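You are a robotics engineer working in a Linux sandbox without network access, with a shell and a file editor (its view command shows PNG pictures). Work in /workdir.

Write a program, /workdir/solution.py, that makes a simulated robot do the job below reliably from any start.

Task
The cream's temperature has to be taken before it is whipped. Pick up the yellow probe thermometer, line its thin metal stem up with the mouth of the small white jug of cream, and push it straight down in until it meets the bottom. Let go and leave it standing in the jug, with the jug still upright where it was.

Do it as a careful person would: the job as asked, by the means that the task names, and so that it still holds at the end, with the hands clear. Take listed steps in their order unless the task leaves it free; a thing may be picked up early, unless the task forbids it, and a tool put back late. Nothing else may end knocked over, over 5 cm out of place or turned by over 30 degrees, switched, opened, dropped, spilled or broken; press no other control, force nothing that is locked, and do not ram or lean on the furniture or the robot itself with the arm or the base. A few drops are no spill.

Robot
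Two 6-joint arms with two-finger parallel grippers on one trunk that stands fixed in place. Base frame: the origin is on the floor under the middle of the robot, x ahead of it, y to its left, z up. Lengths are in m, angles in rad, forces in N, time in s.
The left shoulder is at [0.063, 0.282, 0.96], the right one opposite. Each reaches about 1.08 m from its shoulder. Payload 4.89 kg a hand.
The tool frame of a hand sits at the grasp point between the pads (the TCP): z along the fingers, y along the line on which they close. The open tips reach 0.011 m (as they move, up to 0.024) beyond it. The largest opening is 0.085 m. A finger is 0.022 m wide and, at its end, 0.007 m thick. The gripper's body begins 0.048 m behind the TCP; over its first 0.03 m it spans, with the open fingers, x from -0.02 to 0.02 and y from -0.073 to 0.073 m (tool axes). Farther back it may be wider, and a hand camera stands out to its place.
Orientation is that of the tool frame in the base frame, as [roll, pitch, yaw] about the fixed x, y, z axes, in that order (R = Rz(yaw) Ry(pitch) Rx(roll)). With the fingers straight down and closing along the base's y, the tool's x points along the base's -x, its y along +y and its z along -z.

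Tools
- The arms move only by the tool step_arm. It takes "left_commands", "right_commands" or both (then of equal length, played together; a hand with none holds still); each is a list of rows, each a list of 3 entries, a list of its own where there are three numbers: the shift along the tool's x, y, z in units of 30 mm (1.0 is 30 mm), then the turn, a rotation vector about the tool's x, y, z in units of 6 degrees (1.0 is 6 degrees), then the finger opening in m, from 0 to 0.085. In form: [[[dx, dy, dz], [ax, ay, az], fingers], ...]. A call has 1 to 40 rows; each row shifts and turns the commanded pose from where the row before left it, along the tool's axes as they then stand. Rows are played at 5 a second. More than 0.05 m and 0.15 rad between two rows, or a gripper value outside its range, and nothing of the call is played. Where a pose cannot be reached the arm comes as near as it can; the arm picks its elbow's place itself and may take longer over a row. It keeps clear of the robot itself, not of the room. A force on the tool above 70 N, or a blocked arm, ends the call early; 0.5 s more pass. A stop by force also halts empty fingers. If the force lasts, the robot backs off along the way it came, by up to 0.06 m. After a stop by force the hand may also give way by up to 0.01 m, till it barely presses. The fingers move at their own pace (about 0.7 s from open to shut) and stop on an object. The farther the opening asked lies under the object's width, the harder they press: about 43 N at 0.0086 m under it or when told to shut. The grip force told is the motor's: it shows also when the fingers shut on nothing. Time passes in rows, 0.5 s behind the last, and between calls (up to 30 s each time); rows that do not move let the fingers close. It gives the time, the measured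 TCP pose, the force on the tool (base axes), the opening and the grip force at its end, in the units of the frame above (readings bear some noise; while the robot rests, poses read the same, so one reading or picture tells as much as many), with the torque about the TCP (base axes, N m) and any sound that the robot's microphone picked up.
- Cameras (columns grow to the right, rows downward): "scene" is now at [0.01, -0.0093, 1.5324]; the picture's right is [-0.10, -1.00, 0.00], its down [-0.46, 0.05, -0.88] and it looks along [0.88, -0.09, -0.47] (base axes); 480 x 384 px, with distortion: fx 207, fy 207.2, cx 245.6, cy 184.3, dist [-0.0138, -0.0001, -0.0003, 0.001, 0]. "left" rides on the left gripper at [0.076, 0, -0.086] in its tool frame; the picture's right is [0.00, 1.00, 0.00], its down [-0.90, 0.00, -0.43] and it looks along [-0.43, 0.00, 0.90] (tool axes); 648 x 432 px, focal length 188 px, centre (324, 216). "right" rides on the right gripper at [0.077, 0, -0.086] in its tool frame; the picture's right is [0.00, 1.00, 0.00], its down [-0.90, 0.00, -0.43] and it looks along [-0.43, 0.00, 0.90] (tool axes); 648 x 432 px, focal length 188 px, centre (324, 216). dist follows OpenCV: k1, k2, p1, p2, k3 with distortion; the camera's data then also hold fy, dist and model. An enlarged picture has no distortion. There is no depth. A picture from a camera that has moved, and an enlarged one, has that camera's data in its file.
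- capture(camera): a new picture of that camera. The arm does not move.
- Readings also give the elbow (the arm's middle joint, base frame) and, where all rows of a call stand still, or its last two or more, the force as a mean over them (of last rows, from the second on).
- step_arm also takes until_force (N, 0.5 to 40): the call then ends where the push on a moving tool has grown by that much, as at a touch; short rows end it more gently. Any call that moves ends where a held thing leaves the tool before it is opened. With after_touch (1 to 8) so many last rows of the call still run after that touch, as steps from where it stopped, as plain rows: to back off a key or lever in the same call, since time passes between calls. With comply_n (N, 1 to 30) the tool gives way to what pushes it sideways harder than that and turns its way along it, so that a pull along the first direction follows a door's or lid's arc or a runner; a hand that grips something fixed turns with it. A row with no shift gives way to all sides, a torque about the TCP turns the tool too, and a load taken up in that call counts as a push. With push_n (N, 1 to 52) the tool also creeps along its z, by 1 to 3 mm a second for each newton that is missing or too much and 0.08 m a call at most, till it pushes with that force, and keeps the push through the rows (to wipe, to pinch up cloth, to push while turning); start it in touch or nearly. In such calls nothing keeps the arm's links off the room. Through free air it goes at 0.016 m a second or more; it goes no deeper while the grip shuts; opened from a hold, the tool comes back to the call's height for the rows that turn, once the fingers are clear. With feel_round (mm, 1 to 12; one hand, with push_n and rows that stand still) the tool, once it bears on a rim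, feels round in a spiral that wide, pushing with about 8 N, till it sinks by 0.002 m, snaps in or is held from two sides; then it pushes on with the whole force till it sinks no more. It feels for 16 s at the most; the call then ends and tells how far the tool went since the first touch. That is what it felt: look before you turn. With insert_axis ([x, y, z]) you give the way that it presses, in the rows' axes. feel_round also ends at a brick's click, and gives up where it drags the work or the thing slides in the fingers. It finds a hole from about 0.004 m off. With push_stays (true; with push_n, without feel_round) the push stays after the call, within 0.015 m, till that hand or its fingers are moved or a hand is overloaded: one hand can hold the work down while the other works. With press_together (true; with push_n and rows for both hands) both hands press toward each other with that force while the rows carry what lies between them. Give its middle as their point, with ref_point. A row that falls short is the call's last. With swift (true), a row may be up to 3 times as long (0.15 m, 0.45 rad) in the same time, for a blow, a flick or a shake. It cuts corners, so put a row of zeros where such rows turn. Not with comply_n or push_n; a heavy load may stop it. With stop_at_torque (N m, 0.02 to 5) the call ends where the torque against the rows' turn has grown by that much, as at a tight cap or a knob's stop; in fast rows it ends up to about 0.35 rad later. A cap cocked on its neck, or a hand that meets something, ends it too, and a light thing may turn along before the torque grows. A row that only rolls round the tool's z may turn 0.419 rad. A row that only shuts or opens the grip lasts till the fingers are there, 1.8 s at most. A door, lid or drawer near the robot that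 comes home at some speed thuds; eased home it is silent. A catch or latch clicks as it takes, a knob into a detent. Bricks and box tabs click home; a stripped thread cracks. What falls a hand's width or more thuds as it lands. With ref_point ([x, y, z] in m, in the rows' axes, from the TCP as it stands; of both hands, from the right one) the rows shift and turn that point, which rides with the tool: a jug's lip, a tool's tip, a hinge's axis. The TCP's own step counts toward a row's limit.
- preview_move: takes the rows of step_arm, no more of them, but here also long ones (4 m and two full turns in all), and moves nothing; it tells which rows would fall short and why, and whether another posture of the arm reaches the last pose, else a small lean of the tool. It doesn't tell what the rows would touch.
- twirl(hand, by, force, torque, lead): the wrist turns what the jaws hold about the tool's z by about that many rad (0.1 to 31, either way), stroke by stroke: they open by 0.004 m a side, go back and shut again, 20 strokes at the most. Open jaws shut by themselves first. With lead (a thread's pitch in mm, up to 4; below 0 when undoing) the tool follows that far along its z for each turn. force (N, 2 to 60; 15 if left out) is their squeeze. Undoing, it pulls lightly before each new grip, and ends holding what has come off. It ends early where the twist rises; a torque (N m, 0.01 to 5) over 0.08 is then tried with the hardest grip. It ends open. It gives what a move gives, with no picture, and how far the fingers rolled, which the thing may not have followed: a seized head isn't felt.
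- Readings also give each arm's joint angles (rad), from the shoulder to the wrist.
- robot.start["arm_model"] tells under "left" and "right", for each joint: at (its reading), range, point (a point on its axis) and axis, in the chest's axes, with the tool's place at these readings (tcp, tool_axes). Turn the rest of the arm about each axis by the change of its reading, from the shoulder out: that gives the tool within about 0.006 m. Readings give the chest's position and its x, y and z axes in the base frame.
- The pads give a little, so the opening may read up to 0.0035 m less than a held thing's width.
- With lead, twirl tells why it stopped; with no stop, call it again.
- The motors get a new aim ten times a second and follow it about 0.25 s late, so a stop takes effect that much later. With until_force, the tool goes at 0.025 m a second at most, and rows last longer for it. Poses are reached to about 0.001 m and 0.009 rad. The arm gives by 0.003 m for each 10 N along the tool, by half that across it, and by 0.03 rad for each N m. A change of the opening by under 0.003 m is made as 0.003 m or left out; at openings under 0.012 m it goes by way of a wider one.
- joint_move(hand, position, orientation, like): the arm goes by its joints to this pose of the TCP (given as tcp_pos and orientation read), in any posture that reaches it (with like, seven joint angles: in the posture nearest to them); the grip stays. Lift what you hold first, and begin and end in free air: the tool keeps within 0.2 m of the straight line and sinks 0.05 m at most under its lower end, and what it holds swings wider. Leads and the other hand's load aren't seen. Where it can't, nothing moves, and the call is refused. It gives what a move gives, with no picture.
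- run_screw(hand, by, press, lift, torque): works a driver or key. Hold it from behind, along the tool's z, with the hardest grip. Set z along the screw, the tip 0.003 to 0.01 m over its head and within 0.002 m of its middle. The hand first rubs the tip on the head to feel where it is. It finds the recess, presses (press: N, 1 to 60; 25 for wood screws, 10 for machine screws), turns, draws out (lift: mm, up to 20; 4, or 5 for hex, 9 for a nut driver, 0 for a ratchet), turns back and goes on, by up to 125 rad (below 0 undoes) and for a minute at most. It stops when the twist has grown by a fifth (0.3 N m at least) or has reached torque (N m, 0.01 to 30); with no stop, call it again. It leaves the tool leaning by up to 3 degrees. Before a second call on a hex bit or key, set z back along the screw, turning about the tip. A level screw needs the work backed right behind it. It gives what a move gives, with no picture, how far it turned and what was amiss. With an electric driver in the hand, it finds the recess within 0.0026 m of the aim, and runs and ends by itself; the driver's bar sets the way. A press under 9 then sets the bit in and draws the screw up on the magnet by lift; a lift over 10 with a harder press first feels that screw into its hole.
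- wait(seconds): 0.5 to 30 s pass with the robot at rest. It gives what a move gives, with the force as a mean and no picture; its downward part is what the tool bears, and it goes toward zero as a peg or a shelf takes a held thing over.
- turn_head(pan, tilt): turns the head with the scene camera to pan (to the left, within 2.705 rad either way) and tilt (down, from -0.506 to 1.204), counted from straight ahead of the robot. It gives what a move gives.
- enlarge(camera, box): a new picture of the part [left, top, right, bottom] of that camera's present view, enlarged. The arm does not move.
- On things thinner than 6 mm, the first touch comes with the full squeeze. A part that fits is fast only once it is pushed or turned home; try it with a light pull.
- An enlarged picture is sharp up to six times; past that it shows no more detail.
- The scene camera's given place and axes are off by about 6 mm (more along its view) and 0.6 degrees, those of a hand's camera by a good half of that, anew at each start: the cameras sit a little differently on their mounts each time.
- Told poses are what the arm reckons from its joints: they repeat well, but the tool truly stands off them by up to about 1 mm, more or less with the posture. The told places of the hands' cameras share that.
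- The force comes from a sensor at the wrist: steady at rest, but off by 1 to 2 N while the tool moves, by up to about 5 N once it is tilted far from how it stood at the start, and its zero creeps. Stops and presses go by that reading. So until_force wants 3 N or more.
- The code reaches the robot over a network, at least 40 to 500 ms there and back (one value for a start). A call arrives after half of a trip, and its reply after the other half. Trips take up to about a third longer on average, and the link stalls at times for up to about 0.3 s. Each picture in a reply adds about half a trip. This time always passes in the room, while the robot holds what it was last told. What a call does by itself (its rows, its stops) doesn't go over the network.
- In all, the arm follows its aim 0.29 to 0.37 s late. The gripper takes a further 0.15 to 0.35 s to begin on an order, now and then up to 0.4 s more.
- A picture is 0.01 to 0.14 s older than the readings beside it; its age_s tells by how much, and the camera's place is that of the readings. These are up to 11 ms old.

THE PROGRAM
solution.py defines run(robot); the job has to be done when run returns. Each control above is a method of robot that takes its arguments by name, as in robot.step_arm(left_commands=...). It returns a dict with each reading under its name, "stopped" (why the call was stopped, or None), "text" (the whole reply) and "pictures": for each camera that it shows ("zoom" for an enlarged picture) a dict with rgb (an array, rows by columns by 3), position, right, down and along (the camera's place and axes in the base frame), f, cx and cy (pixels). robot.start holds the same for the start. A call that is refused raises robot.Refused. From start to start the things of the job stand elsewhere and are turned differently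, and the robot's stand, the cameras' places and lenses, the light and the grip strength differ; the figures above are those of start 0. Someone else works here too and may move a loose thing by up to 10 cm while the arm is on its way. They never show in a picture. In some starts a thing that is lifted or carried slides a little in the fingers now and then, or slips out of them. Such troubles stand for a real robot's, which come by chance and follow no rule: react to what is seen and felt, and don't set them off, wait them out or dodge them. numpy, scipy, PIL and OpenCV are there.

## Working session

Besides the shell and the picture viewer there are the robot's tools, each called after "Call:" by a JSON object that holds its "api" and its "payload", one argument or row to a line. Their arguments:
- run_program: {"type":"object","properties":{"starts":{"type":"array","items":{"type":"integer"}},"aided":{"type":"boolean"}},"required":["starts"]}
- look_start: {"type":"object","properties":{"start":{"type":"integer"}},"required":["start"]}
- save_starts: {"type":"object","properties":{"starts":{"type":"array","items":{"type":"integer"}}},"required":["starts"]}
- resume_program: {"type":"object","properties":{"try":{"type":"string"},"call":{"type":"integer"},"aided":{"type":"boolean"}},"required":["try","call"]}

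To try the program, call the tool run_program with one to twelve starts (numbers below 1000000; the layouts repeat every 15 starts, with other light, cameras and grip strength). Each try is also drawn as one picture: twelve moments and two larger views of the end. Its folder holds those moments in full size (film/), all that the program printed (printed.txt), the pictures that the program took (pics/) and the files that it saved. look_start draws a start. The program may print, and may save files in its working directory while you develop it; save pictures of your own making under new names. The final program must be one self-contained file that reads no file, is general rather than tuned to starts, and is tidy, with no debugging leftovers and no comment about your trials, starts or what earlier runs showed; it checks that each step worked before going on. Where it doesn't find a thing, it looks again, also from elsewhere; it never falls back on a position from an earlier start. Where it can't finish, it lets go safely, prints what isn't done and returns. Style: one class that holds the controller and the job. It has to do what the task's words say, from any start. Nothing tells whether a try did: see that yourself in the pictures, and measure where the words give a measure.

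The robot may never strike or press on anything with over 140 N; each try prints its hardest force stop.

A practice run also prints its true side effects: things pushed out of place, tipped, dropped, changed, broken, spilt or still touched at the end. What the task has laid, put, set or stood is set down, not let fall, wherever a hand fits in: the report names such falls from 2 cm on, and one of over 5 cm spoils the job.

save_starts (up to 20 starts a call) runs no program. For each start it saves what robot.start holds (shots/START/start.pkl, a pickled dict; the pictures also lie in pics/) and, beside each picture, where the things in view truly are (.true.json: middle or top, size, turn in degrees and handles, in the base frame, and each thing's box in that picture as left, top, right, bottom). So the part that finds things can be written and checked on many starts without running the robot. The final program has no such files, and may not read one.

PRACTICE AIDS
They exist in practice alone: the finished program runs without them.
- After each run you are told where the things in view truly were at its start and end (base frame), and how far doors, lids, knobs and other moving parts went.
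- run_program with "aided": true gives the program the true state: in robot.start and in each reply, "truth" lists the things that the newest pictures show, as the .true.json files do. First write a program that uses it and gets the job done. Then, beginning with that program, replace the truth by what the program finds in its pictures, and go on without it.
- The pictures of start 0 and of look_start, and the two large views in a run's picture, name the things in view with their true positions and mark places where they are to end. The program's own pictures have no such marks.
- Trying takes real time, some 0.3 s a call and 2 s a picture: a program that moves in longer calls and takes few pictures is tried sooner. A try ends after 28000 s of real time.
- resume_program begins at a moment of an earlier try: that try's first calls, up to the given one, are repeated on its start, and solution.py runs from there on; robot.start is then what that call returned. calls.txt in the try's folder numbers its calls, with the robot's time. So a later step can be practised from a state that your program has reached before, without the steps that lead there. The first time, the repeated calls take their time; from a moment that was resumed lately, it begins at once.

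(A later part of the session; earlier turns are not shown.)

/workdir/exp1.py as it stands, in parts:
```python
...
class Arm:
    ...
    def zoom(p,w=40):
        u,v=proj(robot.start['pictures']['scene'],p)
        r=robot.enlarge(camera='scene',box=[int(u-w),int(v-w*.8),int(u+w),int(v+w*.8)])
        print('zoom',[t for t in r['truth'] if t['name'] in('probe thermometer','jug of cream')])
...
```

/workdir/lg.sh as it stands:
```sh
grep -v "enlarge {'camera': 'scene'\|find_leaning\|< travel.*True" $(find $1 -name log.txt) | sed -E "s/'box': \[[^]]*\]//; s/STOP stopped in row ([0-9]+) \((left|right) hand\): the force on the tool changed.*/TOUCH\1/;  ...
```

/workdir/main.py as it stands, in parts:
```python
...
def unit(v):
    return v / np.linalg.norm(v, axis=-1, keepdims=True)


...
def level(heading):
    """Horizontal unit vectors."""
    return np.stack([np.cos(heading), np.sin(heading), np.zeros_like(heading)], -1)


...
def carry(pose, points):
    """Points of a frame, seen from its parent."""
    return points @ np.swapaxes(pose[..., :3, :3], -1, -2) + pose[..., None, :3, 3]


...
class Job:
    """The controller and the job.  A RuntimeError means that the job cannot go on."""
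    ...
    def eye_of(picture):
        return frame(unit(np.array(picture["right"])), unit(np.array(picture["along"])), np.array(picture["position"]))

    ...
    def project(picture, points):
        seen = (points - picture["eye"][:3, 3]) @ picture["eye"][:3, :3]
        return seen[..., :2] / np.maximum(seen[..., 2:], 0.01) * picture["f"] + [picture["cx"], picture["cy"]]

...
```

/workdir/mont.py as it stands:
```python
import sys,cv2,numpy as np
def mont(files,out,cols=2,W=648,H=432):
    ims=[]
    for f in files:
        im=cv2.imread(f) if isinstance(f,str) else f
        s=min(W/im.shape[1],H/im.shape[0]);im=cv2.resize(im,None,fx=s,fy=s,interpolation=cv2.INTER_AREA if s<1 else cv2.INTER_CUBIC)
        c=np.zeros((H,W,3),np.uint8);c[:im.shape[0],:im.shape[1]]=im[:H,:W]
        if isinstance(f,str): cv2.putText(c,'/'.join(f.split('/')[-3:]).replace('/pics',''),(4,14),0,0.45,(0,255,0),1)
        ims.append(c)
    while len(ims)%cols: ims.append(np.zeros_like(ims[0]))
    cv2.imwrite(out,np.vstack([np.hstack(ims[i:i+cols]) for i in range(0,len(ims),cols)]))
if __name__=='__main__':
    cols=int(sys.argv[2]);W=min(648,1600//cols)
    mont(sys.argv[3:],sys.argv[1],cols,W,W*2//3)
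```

```bash
cd /workdir && sh lg.sh runs/025_start7 175 | grep -v "find_lying\|stem_sign\|0.0340\|0.1150\|check_grip  = True" | awk '/> line_up/{f=1} f' | cut -c1-150 | head -150
```

```text
> line_up ()
  < find_rim ((0.0430, 0.1100), [1.0007 0.15   0.98  ]) = ([0.9602 0.2103 0.98  ], 0.7206)  
  #48 t=96.3 left 25 rows -> [0.9451 0.2168 1.1981] F[-0.3  2.4 -3.3] op 0.0241 
  #49 enlarge left TH [0.959, 0.211, 1.141] yaw 176.0 tilt 90 ft [1.011, 1.271] ; JUG [0.966, 0.21, 0.874]
  #50 enlarge left TH [0.959, 0.211, 1.141] yaw 178.0 tilt 90 ft [1.011, 1.271] ; JUG [0.966, 0.21, 0.874]
  < seen_grip  = P[-0.0172 -0.0001 0.0155|x 0.958 -0.000 0.286|z 0.29 -0.00 -0.96]  
  < find_rim ((0.0430, 0.1100), [0.9602 0.2103 0.98  ]) = ([0.9604 0.2104 0.98  ], 0.8719)  
  #52 t=101.0 left 5 rows -> [0.9414 0.2128 1.1939] F[-0.6  2.9 -3.4] op 0.0241 
  #53 enlarge left TH [0.961, 0.21, 1.138] yaw -7.0 tilt 94 ft [1.008, 1.269] ; JUG [0.966, 0.21, 0.874]
  #54 enlarge left TH [0.961, 0.21, 1.138] yaw -7.0 tilt 94 ft [1.008, 1.269] ; JUG [0.966, 0.21, 0.874]
  < seen_grip  = P[-0.0172 0.0001 0.0153|x 0.959 -0.000 0.284|z 0.28 -0.00 -0.96]  
  < find_rim ((0.0430, 0.1100), [0.9602 0.2103 0.98  ]) = ([0.9602 0.2105 0.98  ], 0.8301)  
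< line_up  = 3.0107 (1.1s) 
> push_in ()
  #56 t=108.5 left 16 rows -> [0.9403 0.2126 1.0724] F[-0.4  3.2 -3.6] op 0.0241 
  #57 t=111.2 left 14 rows -> [0.9404 0.2127 1.0591] F[-0.7  3.1 -1.1] op 0.0241 TOUCH10
  #58 enlarge left TH [0.96, 0.21, 1.004] yaw -7.0 tilt 94 ft [0.873, 1.134] ; JUG [0.966, 0.21, 0.874]
  #59 enlarge left TH [0.96, 0.21, 1.004] yaw -7.0 tilt 94 ft [0.873, 1.134] ; JUG [0.966, 0.21, 0.874]
  < seen_grip  = P[-0.0139 0.0001 0.0152|x 0.951 -0.000 0.309|z 0.31 -0.00 -0.95]  
  #60 enlarge left TH [0.96, 0.21, 1.004] yaw -7.0 tilt 94 ft [0.873, 1.134] ; JUG [0.966, 0.21, 0.874]
  < find_rim ((0.0430, 0.1100), [0.9645 0.2099 0.98  ]) = ([0.9827 0.2106 0.98  ], 0.2938)  
  #61 t=117.1 left 12 rows -> [0.9419 0.2126 1.1934] F[-1.   3.2 -4.3] op 0.0241 
  #62 enlarge left TH [0.961, 0.21, 1.138] yaw -7.0 tilt 94 ft [1.008, 1.269] ; JUG [0.966, 0.21, 0.874]
  #63 enlarge left TH [0.961, 0.21, 1.138] yaw -7.0 tilt 94 ft [1.008, 1.269] ; JUG [0.966, 0.21, 0.874]
  < seen_grip  = P[-0.0128 0.0001 0.0125|x 0.936 0.000 0.351|z 0.35 -0.00 -0.94]  
< push_in  = False  
> line_up ()
  < find_rim ((0.0430, 0.1100), [0.9602 0.2103 0.98  ]) = ([0.9602 0.2105 0.98  ], 0.8298)  
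  #65 t=121.1 left 6 rows -> [0.9459 0.219  1.1977] F[-0.7  2.5 -2.7] op 0.0241 
  #66 enlarge left TH [0.96, 0.211, 1.141] yaw -120.0 tilt 90 ft [1.011, 1.271] ; JUG [0.966, 0.21, 0.874]
  #67 enlarge left TH [0.96, 0.21, 1.141] yaw -117.0 tilt 90 ft [1.011, 1.271] ; JUG [0.966, 0.21, 0.874]
  < seen_grip  = P[-0.0148 0.0000 0.0149|x 0.950 -0.000 0.312|z 0.31 -0.00 -0.95]  
  < find_rim ((0.0430, 0.1100), [0.9602 0.2103 0.98  ]) = ([0.9602 0.2104 0.98  ], 0.8812)  
  #69 t=125.0 left 4 rows -> [0.9441 0.2197 1.1952] F[-1.   2.3 -1.8] op 0.0241 
  #70 enlarge left TH [0.959, 0.211, 1.139] yaw -28.0 tilt 92 ft [1.009, 1.269] ; JUG [0.966, 0.21, 0.874]
  #71 enlarge left TH [0.959, 0.211, 1.139] yaw -28.0 tilt 92 ft [1.009, 1.269] ; JUG [0.966, 0.21, 0.874]
  < seen_grip  = P[-0.0148 -0.0000 0.0156|x 0.948 -0.000 0.320|z 0.32 -0.00 -0.95]  
  < find_rim ((0.0430, 0.1100), [0.9602 0.2103 0.98  ]) = ([0.9602 0.2103 0.98  ], 0.8841)  
< line_up  = 2.6180 (1.2s) 
> push_in ()
  #73 t=132.5 left 16 rows -> [0.9442 0.2194 1.0733] F[-1.3  2.3 -2.3] op 0.0241 
  #74 t=135.4 left 14 rows -> [0.944  0.2194 1.0595] F[-0.9  2.3 -1.4] op 0.0241 TOUCH11
  #75 enlarge left TH [0.959, 0.21, 1.004] yaw -26.0 tilt 92 ft [0.874, 1.134] ; JUG [0.966, 0.21, 0.874]
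  #76 enlarge left TH [0.959, 0.21, 1.004] yaw -26.0 tilt 92 ft [0.874, 1.134] ; JUG [0.966, 0.21, 0.874]
  < seen_grip  = P[-0.0133 0.0001 0.0123|x 0.935 0.000 0.354|z 0.35 -0.00 -0.94]  
  #77 enlarge left TH [0.959, 0.21, 1.004] yaw -26.0 tilt 92 ft [0.874, 1.134] ; JUG [0.966, 0.21, 0.874]
  < find_rim ((0.0430, 0.1100), [0.9652 0.2078 0.98  ]) = ([0.9916 0.1915 0.98  ], 0.1954)  
  #78 t=140.4 left 12 rows -> [0.9441 0.2202 1.1943] F[-0.9  2.9 -3.1] op 0.0241 
  #79 enlarge left TH [0.96, 0.211, 1.139] yaw -27.0 tilt 92 ft [1.009, 1.269] ; JUG [0.966, 0.21, 0.874]
  #80 enlarge left TH [0.96, 0.211, 1.139] yaw -27.0 tilt 92 ft [1.009, 1.269] ; JUG [0.966, 0.21, 0.874]
  < seen_grip  = P[-0.0117 0.0001 0.0056|x 0.877 0.000 0.481|z 0.48 -0.00 -0.88]  
< push_in  = False  
> line_up ()
  < find_rim ((0.0430, 0.1100), [0.9602 0.2103 0.98  ]) = ([0.9603 0.2104 0.98  ], 0.8760)  
  #82 t=144.4 left 5 rows -> [0.952  0.2162 1.198 ] F[-0.9  2.  -1.7] op 0.0241 
  #83 enlarge left TH [0.958, 0.212, 1.14] yaw 144.0 tilt 81 ft [1.009, 1.27] ; JUG [0.966, 0.21, 0.874]
  #84 enlarge left TH [0.958, 0.212, 1.14] yaw 144.0 tilt 81 ft [1.01, 1.27] ; JUG [0.966, 0.21, 0.874]
  < seen_grip  = P[-0.0118 0.0001 0.0059|x 0.880 0.000 0.475|z 0.47 -0.00 -0.88]  
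  < find_rim ((0.0430, 0.1100), [0.9602 0.2103 0.98  ]) = ([0.9601 0.2106 0.98  ], 0.8480)  
< line_up  = 2.4871  
> push_in ()
  #86 t=151.9 left 16 rows -> [0.9527 0.2156 1.0768] F[-1.3  2.1 -2.8] op 0.0241 
  #87 t=155.1 left 14 rows -> [0.952  0.2153 1.06  ] F[-0.5  2.1 -0.9] op 0.0241 TOUCH12
  #88 enlarge left TH [0.957, 0.21, 1.003] yaw 144.0 tilt 81 ft [0.872, 1.133] ; JUG [0.966, 0.21, 0.874]
  #89 enlarge left TH [0.957, 0.21, 1.003] yaw 144.0 tilt 81 ft [0.872, 1.133] ; JUG [0.966, 0.21, 0.874]
  < seen_grip  = P[-0.0122 0.0001 0.0056|x 0.880 0.000 0.474|z 0.47 -0.00 -0.88]  
  #90 enlarge left TH [0.957, 0.21, 1.003] yaw 144.0 tilt 81 ft [0.872, 1.133] ; JUG [0.966, 0.21, 0.874]
  < find_rim ((0.0430, 0.1100), [0.9592 0.2087 0.98  ]) = ([0.9818 0.1991 0.98  ], 0.2457)  
  #91 t=160.3 left 12 rows -> [0.9521 0.2166 1.1973] F[-1.2  2.3 -3.2] op 0.0241 
  #92 enlarge left TH [0.958, 0.212, 1.14] yaw 144.0 tilt 81 ft [1.009, 1.27] ; JUG [0.966, 0.21, 0.874]
  #93 enlarge left TH [0.958, 0.212, 1.14] yaw 144.0 tilt 81 ft [1.009, 1.27] ; JUG [0.966, 0.21, 0.874]
  < seen_grip  = P[-0.0134 0.0001 0.0048|x 0.879 0.000 0.476|z 0.48 -0.00 -0.88]  
< push_in  = False  
> lay_down (((0.4776, left, P[0.0120 -0.0000 0.0155|x 0.996 -0.000 0.087|z 0.09 0.00 -1.00]), (0.8338, left, P[0.0117 -0.0000 0.0181|x 0.978 -0.000 0.
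  #94 t=170.2 left 35 rows -> [0.7779 0.1933 0.9628] F[ 0.1  0.5 -1.7] op 0.0241 
  #95 enlarge left TH [0.806, 0.143, 0.955] yaw -60.0 tilt 9 ft [0.924, 0.987] ; JUG [0.966, 0.21, 0.874]
  #96 enlarge left TH [0.806, 0.143, 0.955] yaw -60.0 tilt 9 ft [0.924, 0.987] ; JUG [0.966, 0.21, 0.874]
  < seen_grip  = P[-0.0131 0.0001 0.0041|x 0.879 0.000 0.476|z 0.48 -0.00 -0.88]  
  #97 t=173.3 left 5 rows -> [0.7785 0.1912 0.9131] F[-0.9  1.  -1.3] op 0.0241 
  #98 enlarge left TH [0.807, 0.141, 0.905] yaw -60.0 tilt 9 ft [0.874, 0.937] ; JUG [0.966, 0.21, 0.874]
  #99 enlarge left TH [0.807, 0.141, 0.905] yaw -60.0 tilt 9 ft [0.874, 0.937] ; JUG [0.966, 0.21, 0.874]
  < seen_grip  = P[-0.0130 0.0001 0.0040|x 0.878 0.000 0.479|z 0.48 -0.00 -0.88]  
  #100 t=175.7 left 2 rows -> [0.7788 0.1921 0.9072] F[ 0.1 -1.6  4.5] op 0.0241 
  #101 t=178.3 left 14 rows -> [0.7788 0.1924 0.8962] F[-0.5  0.4 -0.9] op 0.0241 TOUCH8
  #102 t=180.1 left 3 rows -> [0.7787 0.1925 0.8962] F[-1.   0.4 -1.8] op 0.0281 
  #103 t=181.9 left 3 rows -> [0.778  0.1924 0.896 ] F[ 0.5  0.4 -1.4] op 0.0339 
  #104 t=183.9 left 3 rows -> [0.778  0.1924 0.896 ] F[ 0.3  0.4 -1.3] op 0.0551 
  #105 t=186.4 left 8 rows -> [0.7603 0.2219 0.9572] F[-0.4  0.6 -1.2] op 0.0551 
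< lay_down  = None (0.7s) 
> take_stock ()
  #106 t=193.3 left 28 rows -> [0.3815 0.429  1.2023] F[ 0.7  0.3 -1.4] op 0.0853 
  #107 capture {'camera': 'scene'} TH [0.808, 0.142, 0.882] yaw -60.0 tilt 0 ft [0.87, 0.894] ; JUG [0.966, 0.21, 0.874]
  < find_rim ((0.0430, 0.1100), [0.93 0.1  0.98]) = ([0.9609 0.2094 0.98  ], 0.8797)  
  > measure_probe ()
    #112 t=202.4 left 21 rows -> [0.8081 0.1883 1.0195] F[ 0.4  0.1 -1.5] op 0.0853 
    #113 enlarge left TH [0.808, 0.142, 0.882] yaw -60.0 tilt 0 ft [0.87, 0.894] ; JUG [0.966, 0.21, 0.874]
  < measure_probe  = None  
< take_stock  = False (1.9s) 
< plan_grasp  = (left, P[0.0113 -0.0000 0.0210|x 0.940 -0.000 0.342|z 0.34 0.00 -0.94], True)  
> pick_up (left, P[0.0113 -0.0000 0.0210|x 0.940 -0.000 0.342|z 0.34 0.00 -0.94])
  #114 t=210.4 left 29 rows -> [0.7494 0.236  0.9635] F[ 0.3  0.5 -1.4] op 0.0551 
  #115 enlarge left TH [0.808, 0.142, 0.882] yaw -60.0 tilt 0 ft [0.87, 0.894] ; JUG [0.966, 0.21, 0.874]
  #116 t=212.1 left 1 rows -> [0.7569 0.2301 0.9545] F[-0.8 -0.2 -1.1] op 0.0551 
  #117 t=215.3 left 10 rows -> [0.7673 0.2135 0.9032] F[ 0.   0.6 -1. ] op 0.0551 
  #118 t=217.8 left 11 rows -> [0.7674 0.2129 0.8924] F[-0.4 -0.1  0.7] op 0.0551 TOUCH9
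  #119 t=219.2 left 2 rows -> [0.7681 0.2119 0.8974] F[-1.1  0.4 -1.7] op 0.0551 
  < feel_counter  = True  
  #120 enlarge left TH [0.808, 0.142, 0.882] yaw -60.0 tilt 0 ft [0.87, 0.894] ; JUG [0.966, 0.21, 0.874]
  #121 t=221.8 left 3 rows -> [0.7682 0.212  0.8974] F[-1.   0.6 -1.1] op 0.0241 
  #122 enlarge left TH [0.809, 0.142, 0.882] yaw -60.0 tilt 0 ft [0.87, 0.894] ; JUG [0.966, 0.21, 0.874]
  #123 enlarge left TH [0.809, 0.142, 0.882] yaw -60.0 tilt 0 ft [0.87, 0.894] ; JUG [0.966, 0.21, 0.874]
  < seen_grip  = P[0.0108 -0.0007 0.0184|x 0.953 -0.000 0.304|z 0.30 -0.00 -0.95]  
  < learn_grip  = True  grip P[0.0112 0.0000 0.0204|x 0.941 0.000 0.337|z 0.34 -0.00 -0.94]
  #124 t=225.2 left 6 rows -> [0.7683 0.2127 0.9675] F[-0.3 -0.2 -2.4] op 0.0241 
  #125 enlarge left TH [0.809, 0.143, 0.952] yaw -60.0 tilt 0 ft [0.94, 0.964] ; JUG [0.966, 0.21, 0.874]
  #126 enlarge left TH [0.809, 0.143, 0.952] yaw -60.0 tilt 0 ft [0.94, 0.964] ; JUG [0.966, 0.21, 0.874]
  < seen_grip  = P[0.0112 -0.0000 0.0202|x 0.941 0.000 0.337|z 0.34 -0.00 -0.94]  
< pick_up  = True (0.8s) 
> line_up ()
  < find_rim ((0.0430, 0.1100), [0.9602 0.2103 0.98  ]) = ([0.9541 0.2073 0.98  ], 0.6712)  
  #128 t=233.7 left 28 rows -> [0.9413 0.1968 1.2231] F[ 1.1  2.6 -2. ] op 0.0241 
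  #129 enlarge left TH [0.954, 0.206, 1.143] yaw -6.0 tilt 90 ft [1.013, 1.273] ; JUG [0.966, 0.21, 0.874]
  #130 enlarge left TH [0.954, 0.206, 1.143] yaw -8.0 tilt 90 ft [1.013, 1.273] ; JUG [0.966, 0.21, 0.874]
  < seen_grip  = P[0.0113 -0.0000 0.0204|x 0.938 0.000 0.347|z 0.35 -0.00 -0.94]  
  < find_rim ((0.0430, 0.1100), [0.9541 0.2073 0.98  ]) = ([0.9601 0.2103 0.98  ], 0.7497)  
  #132 t=237.4 left 4 rows -> [0.9475 0.2007 1.2227] F[ 1.   2.4 -3.1] op 0.0241 
  #133 enlarge left TH [0.959, 0.211, 1.142] yaw 118.0 tilt 90 ft [1.012, 1.272] ; JUG [0.966, 0.21, 0.874]
  #134 enlarge left TH [0.96, 0.211, 1.142] yaw 117.0 tilt 90 ft [1.012, 1.272] ; JUG [0.966, 0.21, 0.874]
  < seen_grip  = P[0.0113 -0.0000 0.0205|x 0.937 0.000 0.349|z 0.35 -0.00 -0.94]  
  < find_rim ((0.0430, 0.1100), [0.9601 0.2103 0.98  ]) = ([0.9603 0.2098 0.98  ], 0.6574)  
< line_up  = 3.7961 (1.1s) 
> push_in ()
  #136 t=244.7 left 16 rows -> [0.9468 0.2011 1.102 ] F[ 0.7  2.7 -2.2] op 0.0241 
  #137 t=248.0 left 14 rows -> [0.9468 0.2009 1.0843] F[ 1.3  3.1 -1. ] op 0.0241 TOUCH12
  #138 enlarge left TH [0.959, 0.211, 1.004] yaw 92.0 tilt 90 ft [0.874, 1.134] ; JUG [0.966, 0.21, 0.874]
  #139 enlarge left TH [0.959, 0.211, 1.004] yaw 93.0 tilt 90 ft [0.874, 1.134] ; JUG [0.966, 0.21, 0.874]
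  < seen_grip  = P[0.0113 -0.0001 0.0204|x 0.938 0.000 0.346|z 0.35 -0.00 -0.94]  
  #140 enlarge left TH [0.959, 0.211, 1.004] yaw 95.0 tilt 90 ft [0.874, 1.134] ; JUG [0.966, 0.21, 0.874]
  < find_rim ((0.0430, 0.1100), [0.9591 0.2109 0.98  ]) = ([0.96   0.2051 0.98  ], 0.5624)  
  #141 t=251.8 left 6 rows -> [0.947  0.2008 1.0844] F[ 0.7  3.7 -1.2] op 0.0241 
< push_in  = True  
> rest_on_rim (3.7961)
  #142 t=252.9 left 1 rows -> [0.9475 0.2036 1.0847] F[ 0.3  2.5 -1.6] op 0.0241 
  #143 t=258.5 left 23 rows -> [0.9988 0.2682 1.0589] F[0.7 1.6 1.1] op 0.0241 
  #144 t=260.6 left 3 rows -> [0.9997 0.2682 1.0582] F[ 0.8  1.9 -2.1] op 0.0281 
  #145 t=262.5 left 3 rows -> [0.9997 0.2682 1.0583] F[ 1.1  1.8 -2.5] op 0.0339 
  #146 t=264.8 left 3 rows -> [0.9997 0.2682 1.0583] F[ 1.2  1.8 -2.3] op 0.0551 
  #147 t=267.3 left 7 rows -> [0.9608 0.2462 1.113 ] F[ 0.6  1.  -1.8] op 0.0551 
< rest_on_rim  = True  
> take_stock ()
```

View /workdir/runs/025_start7/film.png

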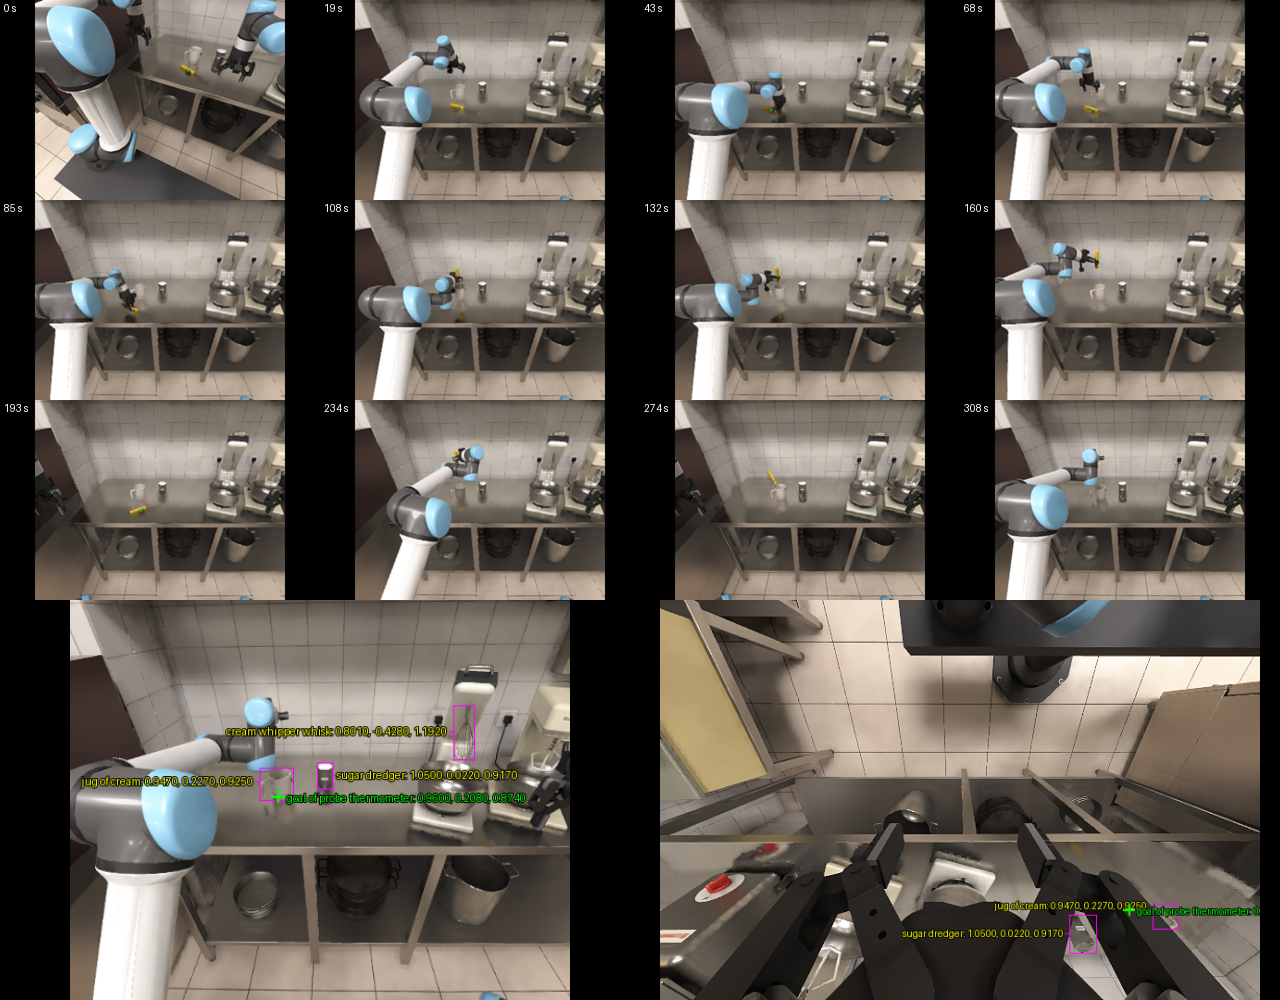

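```bash
cd /workdir && sh lg.sh runs/025_start7 175 | grep -v "find_lying\|stem_sign\|0.0340\|0.1150" | tail -42 | cut -c1-170; for d in runs/025*; do echo "== $d"; sh lg.sh $d 150 | grep "STOP\|< pick_up\|< push_in\|< line_up\|< rest_on\|< take_stock\|seen_grip  = None\|travel.*False\|feel_counter  = False\|learn_grip  = False\|< lift_out\|< drag\|< lay" | sed 's/^ *//; s/ *([0-9.]*s) *//; s/  = /=/; s/< //' | cut -c1-50 | tr '\n' '|' ; echo; done
```

```text
< rest_on_rim  = True  
> take_stock ()
  #148 t=273.7 left 25 rows -> [0.3811 0.4313 1.1986] F[ 0.2 -0.9 -0.6] op 0.0853 
  #149 capture {'camera': 'scene'} TH [0.984, 0.241, 0.983] yaw -128.0 tilt 57 ft [0.867, 1.098] ; JUG [0.964, 0.207, 0.874]
  < find_rim ((0.0430, 0.1100), [0.93 0.1  0.98]) = ([0.9575 0.2048 0.98  ], 0.7715)  
  > measure_probe ()
    #154 t=284.1 left 26 rows -> [0.9304 0.2848 1.1656] F[ 0.3  1.1 -2.7] op 0.0853 
    #155 enlarge left TH [0.984, 0.241, 0.983] yaw -128.0 tilt 57 ft [0.867, 1.098] ; JUG [0.964, 0.207, 0.874]
  < measure_probe  = None  
< take_stock  = False (2.5s) 
< plan_grasp  = (left, P[0.0113 -0.0000 0.0210|x 0.940 -0.000 0.342|z 0.34 0.00 -0.94], True)  
> pick_up (left, P[0.0113 -0.0000 0.0210|x 0.940 -0.000 0.342|z 0.34 0.00 -0.94])
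  #156 t=287.9 left 8 rows -> [0.9397 0.2854 1.1035] F[ 0.1  1.9 -2.6] op 0.0551 
  #157 enlarge left TH [0.984, 0.241, 0.983] yaw -128.0 tilt 57 ft [0.867, 1.098] ; JUG [0.964, 0.207, 0.874]
  #158 t=289.9 left 1 rows -> [0.9508 0.2825 1.0988] F[-0.3  1.4 -3.2] op 0.0551 
  #159 t=293.3 left 11 rows -> [0.9961 0.275  1.059 ] F[ 0.1  1.2 -2.6] op 0.0551 
  #160 enlarge left TH [0.984, 0.241, 0.983] yaw -128.0 tilt 57 ft [0.867, 1.098] ; JUG [0.964, 0.207, 0.874]
  #161 t=296.0 left 3 rows -> [0.9957 0.275  1.06  ] F[0.1 0.8 0.2] op 0.0273 
  #162 enlarge left TH [0.986, 0.242, 0.982] yaw -133.0 tilt 58 ft [0.867, 1.098] ; JUG [0.963, 0.207, 0.875]
  #163 enlarge left TH [0.986, 0.242, 0.982] yaw -133.0 tilt 58 ft [0.867, 1.098] ; JUG [0.963, 0.207, 0.875]
  < seen_grip  = P[0.0108 -0.0009 0.0303|x 0.939 0.000 0.344|z 0.34 -0.00 -0.94]  
  < learn_grip  = True  grip P[0.0108 -0.0009 0.0303|x 0.939 0.000 0.344|z 0.34 -0.00 -0.94]
  > lift_out ()
    #164 t=301.3 left 16 rows -> [0.936  0.2087 1.0928] F[ 0.3  3.2 -4. ] op 0.0267 
    #165 enlarge left TH [0.956, 0.215, 1.011] yaw 164.0 tilt 87 ft [0.88, 1.141] ; JUG [0.96, 0.208, 0.874]
    #166 enlarge left TH [0.956, 0.215, 1.011] yaw 164.0 tilt 87 ft [0.88, 1.141] ; JUG [0.96, 0.208, 0.874]
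    < seen_grip  = P[0.0149 0.0013 0.0338|x 0.844 0.000 0.536|z 0.54 -0.00 -0.84]  
    < check_grip  = True  grip P[0.0149 0.0013 0.0338|x 0.844 0.000 0.536|z 0.54 -0.00 -0.84]
    #167 t=305.8 left 11 rows -> [0.9359 0.209  1.222 ] F[-0.1  2.8 -4. ] op 0.0267 
    #168 enlarge left TH [0.956, 0.215, 1.14] yaw 164.0 tilt 87 ft [1.009, 1.271] ; JUG [0.96, 0.208, 0.874]
    #169 enlarge left TH [0.956, 0.215, 1.14] yaw 164.0 tilt 87 ft [1.009, 1.271] ; JUG [0.96, 0.208, 0.874]
    < seen_grip  = P[0.0392 0.0022 0.0188|x 0.388 0.000 0.922|z 0.92 -0.00 -0.39]  
    < check_grip  = True  grip P[0.0392 0.0022 0.0188|x 0.388 0.000 0.922|z 0.92 -0.00 -0.39]
  < lift_out  = True  
< pick_up  = True (1.3s) 
> line_up ()
  < find_rim ((0.0430, 0.1100), [0.9601 0.2103 0.98  ]) = ([0.9539 0.2077 0.98  ], 0.8282)  
< line_up  = None  
> lay_down (((0.4776, left, P[0.0120 -0.0000 0.0155|x 0.996 -0.000 0.087|z 0.09 0.00 -1.00]), (0.8338, left, P[0.0117 -0.0000 0.0181|x 0.978 -0.000 0.208|z 0.21 0.00 -0.9
< lay_down  = None  
> lay_down (None)
< lay_down  = None  
== runs/025_start0
take_stock=False|drag_clear=None  |take_stock=False|pick_up=True|lay_down=None|take_stock=False|pick_up=True|line_up=2.8798|push_in=True  |rest_on_rim=True  |take_stock=False|lift_out=True  |pick_up=True|line_up=2.8798  |push_in=True  |rest_on_rim=True  |take_stock=False|lift_out=True  |pick_up=True|line_up=2.8798  |push_in=True  |rest_on_rim=True  |take_stock=True|
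== runs/025_start13
take_stock=False|drag_clear=None|take_stock=False|pick_up=False|take_stock=False|pick_up=True|line_up=2.8798|push_in=True  |rest_on_rim=True  |take_stock=False|lift_out=True  |pick_up=True|line_up=2.8798|push_in=True  |rest_on_rim=True  |take_stock=False|lift_out=True  |pick_up=True|line_up=3.4034|push_in=True  |rest_on_rim=True  |take_stock=True|
== runs/025_start3
take_stock=False|drag_clear=None  |pick_up=True|#31 t=60.8 left 34 rows -> [ 0.7975 -0.0414  1.039|travel (left, P[0.8530 0.1374 1.2230|x -0.207 0.26|line_up=None  |take_stock=False|pick_up=True|line_up=2.2253|push_in=True  |rest_on_rim=True  |take_stock=False|lift_out=True  |pick_up=True|line_up=None|lay_down=None  |take_stock=False|pick_up=True|line_up=2.2253|push_in=True  |rest_on_rim=True  |take_stock=False|#201 t=316.6 left 16 rows -> [0.8772 0.1039 1.0845|lift_out=False  |pick_up=False|take_stock=False|lift_out=True  |pick_up=True|line_up=2.2253  |push_in=True  |rest_on_rim=True  |take_stock=True|
== runs/025_start5
take_stock=False|drag_clear=None|take_stock=False|pick_up=True|line_up=3.6652  |push_in=True  |rest_on_rim=True  |take_stock=False|lift_out=True  |pick_up=True|line_up=2.0944  |push_in=True  |rest_on_rim=True  |take_stock=False|lift_out=True  |pick_up=True|line_up=2.0944  |push_in=True  |rest_on_rim=True  |take_stock=True|
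== runs/025_start7
take_stock=False|drag_clear=None  |take_stock=False|pick_up=True|line_up=3.0107|push_in=False  |line_up=2.6180|push_in=False  |line_up=2.4871  |push_in=False  |lay_down=None|take_stock=False|pick_up=True|line_up=3.7961|push_in=True  |rest_on_rim=True  |take_stock=False|lift_out=True  |pick_up=True|line_up=None  |lay_down=None  |lay_down=None  |
== runs/025_start8
take_stock=False|drag_clear=None  |take_stock=False|pick_up=True|lay_down=None  |take_stock=False|pick_up=True|line_up=3.4034|push_in=True  |rest_on_rim=True  |take_stock=False|lift_out=True  |pick_up=True|line_up=3.4034|push_in=True  |rest_on_rim=True  |take_stock=False|lift_out=True  |pick_up=True|line_up=3.4034  |push_in=True  |rest_on_rim=True  |take_stock=True|
```

```bash
cd /workdir && cat htest.py | head -40; cat ed.py; cat > rimtest.py <<'EOF'
import glob,json,re,sys,pickle,numpy as np,cv2,importlib
from PIL import Image
import main
from main import *
def load(p):
    j=json.load(open(p[:-3]+'json')); j['rgb']=np.array(Image.open(p).convert('RGB')); j['eye']=Job.eye_of(j); return j
def job():
    J=Job.__new__(Job); J.counter=0.87; J.jug=None; return J
def overlay(pic,mid,R,lip):
    im=cv2.resize(pic['rgb'][...,::-1].copy(),None,fx=1,fy=1)
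    a=np.linspace(0,2*np.pi,60); pts=mid+R*level(a); n=unit(np.cross(level(a+np.pi/2),pts-pic['eye'][:3,3]))
    for s in(-1,1):
        for x,y in Job.project(pic,pts+s*lip*n): cv2.circle(im,(int(x*4),int(y*4)),4,(0,0,255),-1,shift=2)
    return im
def data():
    out=[]
    for d in sorted(glob.glob('runs/02[12]_*')):
        L=open(glob.glob(d+'/**/log.txt',recursive=True)[0]).read()
        m=re.search(r'JUG \[(.*?)\]',L); st=int(d.split('start')[1])
        jug=np.array([float(x) for x in m.group(1).split(',')]) if m else None
        pics=sorted(glob.glob(d+'/pics/*.png'))
        top=[p for p in pics if 'zoom' in p and json.load(open(p[:-3]+'json'))['position'][0]>0.2][0]
        k=max(i for i,p in enumerate(pics) if p.endswith('scene.png'))
        out.append((d,np.array([*jug[:2],0.98]),top,pics[k-1]))
    return out
EOF
python3 - <<'EOF'
import sys; sys.path.insert(0,'/workdir')
import os; os.chdir('/workdir')
from rimtest import *
from mont import mont
ims=[]
for d,jug,top,bot in data()[:6]:
    print(d,jug)
for d in sorted(glob.glob('runs/024*')):
    D=pickle.load(open(glob.glob(d+'/**/dumps.pkl',recursive=True)[0],'rb'))
    pic,held,t,j,jj,h=D[0]
    print(held[:3,3],t['centre'],j['top'])
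    mid=np.array([*j['top'][:2],0.978])+(carry(held,np.array([[0.065,0,0]]))[0]-t['centre'])*[1,1,0]
    ims.append(overlay(pic,mid,0.043,0.002))
ims.append(cv2.imread(sorted(glob.glob('runs/025_start7/pics/*.png'))[0]))
import json
ps=[p for p in sorted(glob.glob('runs/025_start7/pics/*zoom.png'))]
hand=[p for p in ps if abs(json.load(open(p[:-3]+'json'))['position'][2]-0.99)<0.03 and json.load(open(p[:-3]+'json'))['position'][0]>0.83]
print(hand)
ims[-1]=cv2.imread(hand[-7]) if len(hand)>6 else ims[-1]
mont(ims,'m.png',2,780,520)
EOF
```

```text
import json,pickle,cv2,numpy as np,time,sys
from main import *
np.set_printoptions(precision=4,suppress=True,linewidth=200)
class R: pass
def load(f):
    d=json.load(open(f[:-4]+'.json'));d['rgb']=cv2.imread(f)[...,::-1].copy();d['eye']=Job.eye_of(d);return d
def mk(i):
    r=R();r.start=pickle.load(open(f'shots/{i}/start.pkl','rb'));return Job(r)
if __name__=='__main__':
  ims=[]
  for i,hand,tilt,ns in ((0,'right',20,'049 051 055 058 061 065 070'),(10,'left',20,'029 032'),(10,'left',30,'058 082 104 126 148 169 190 211 232')):
    j=mk(i);j.holder=hand
    for n in ns.split():
        p=load(f'runs/019_start{i}/pics/{n}_zoom.png');p['eye']=j.eye(hand);j.view=lambda *a:p
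        j.grip=j.grip_for(np.radians(tilt),-0.012);t=time.time()
        g=j.seen_grip()
        print(i,n,None if g is None else (g[:3,3],round(np.degrees(np.arcsin(g[2,0])),2),round(np.degrees(g[1,0]),2),carry(g,j.spine())[-1]),j.grip[:3,3],round(time.time()-t,2))
        if g is not None and n in('070','029','058','049'):
            im=cv2.resize(p['rgb'][100:380,260:390,::-1],None,fx=3,fy=3,interpolation=cv2.INTER_CUBIC)
            for x,y in j.edges(p,j.tool(hand)@g): cv2.circle(im,(int((x-260+.5)*3),int((y-100+.5)*3)),1,(255,0,0),-1)
            ims.append(im)
  cv2.imwrite('m.png',np.hstack(ims[:4]))
class Ed:
    def __init__(s,f='main.py'): s.f=f;s.s=open(f).read()
    def between(s,a,b,new):
        assert s.s.count(a)==1,(s.s.count(a),a)
        i=s.s.index(a);j=s.s.index(b,i);s.s=s.s[:i]+new+s.s[j:]
    def rep(s,a,b):
        assert s.s.count(a)==1,(s.s.count(a),a)
        s.s=s.s.replace(a,b)
    def save(s): open(s.f,'w').write(s.s)
runs/021_start1 [0.801 0.14  0.98 ]
runs/021_start12 [0.86  0.163 0.98 ]
runs/021_start2 [0.704 0.249 0.98 ]
runs/021_start3 [0.865 0.125 0.98 ]
runs/021_start6 [0.786 0.258 0.98 ]
runs/021_start7 [0.966 0.21  0.98 ]
[0.70379159 0.27450866 1.06899766] [0.703, 0.274, 1.004] [0.7, 0.273, 0.874]
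[0.79023813 0.26114742 1.06891118] [0.788, 0.26, 1.004] [0.786, 0.258, 0.874]
[0.95673023 0.39508293 1.06896031] [0.957, 0.396, 1.004] [0.958, 0.396, 0.874]
['runs/025_start7/pics/072_zoom.png', 'runs/025_start7/pics/073_zoom.png', 'runs/025_start7/pics/074_zoom.png', 'runs/025_start7/pics/092_zoom.png', 'runs/025_start7/pics/093_zoom.png', 'runs/025_start7/pics/094_zoom.png']
```

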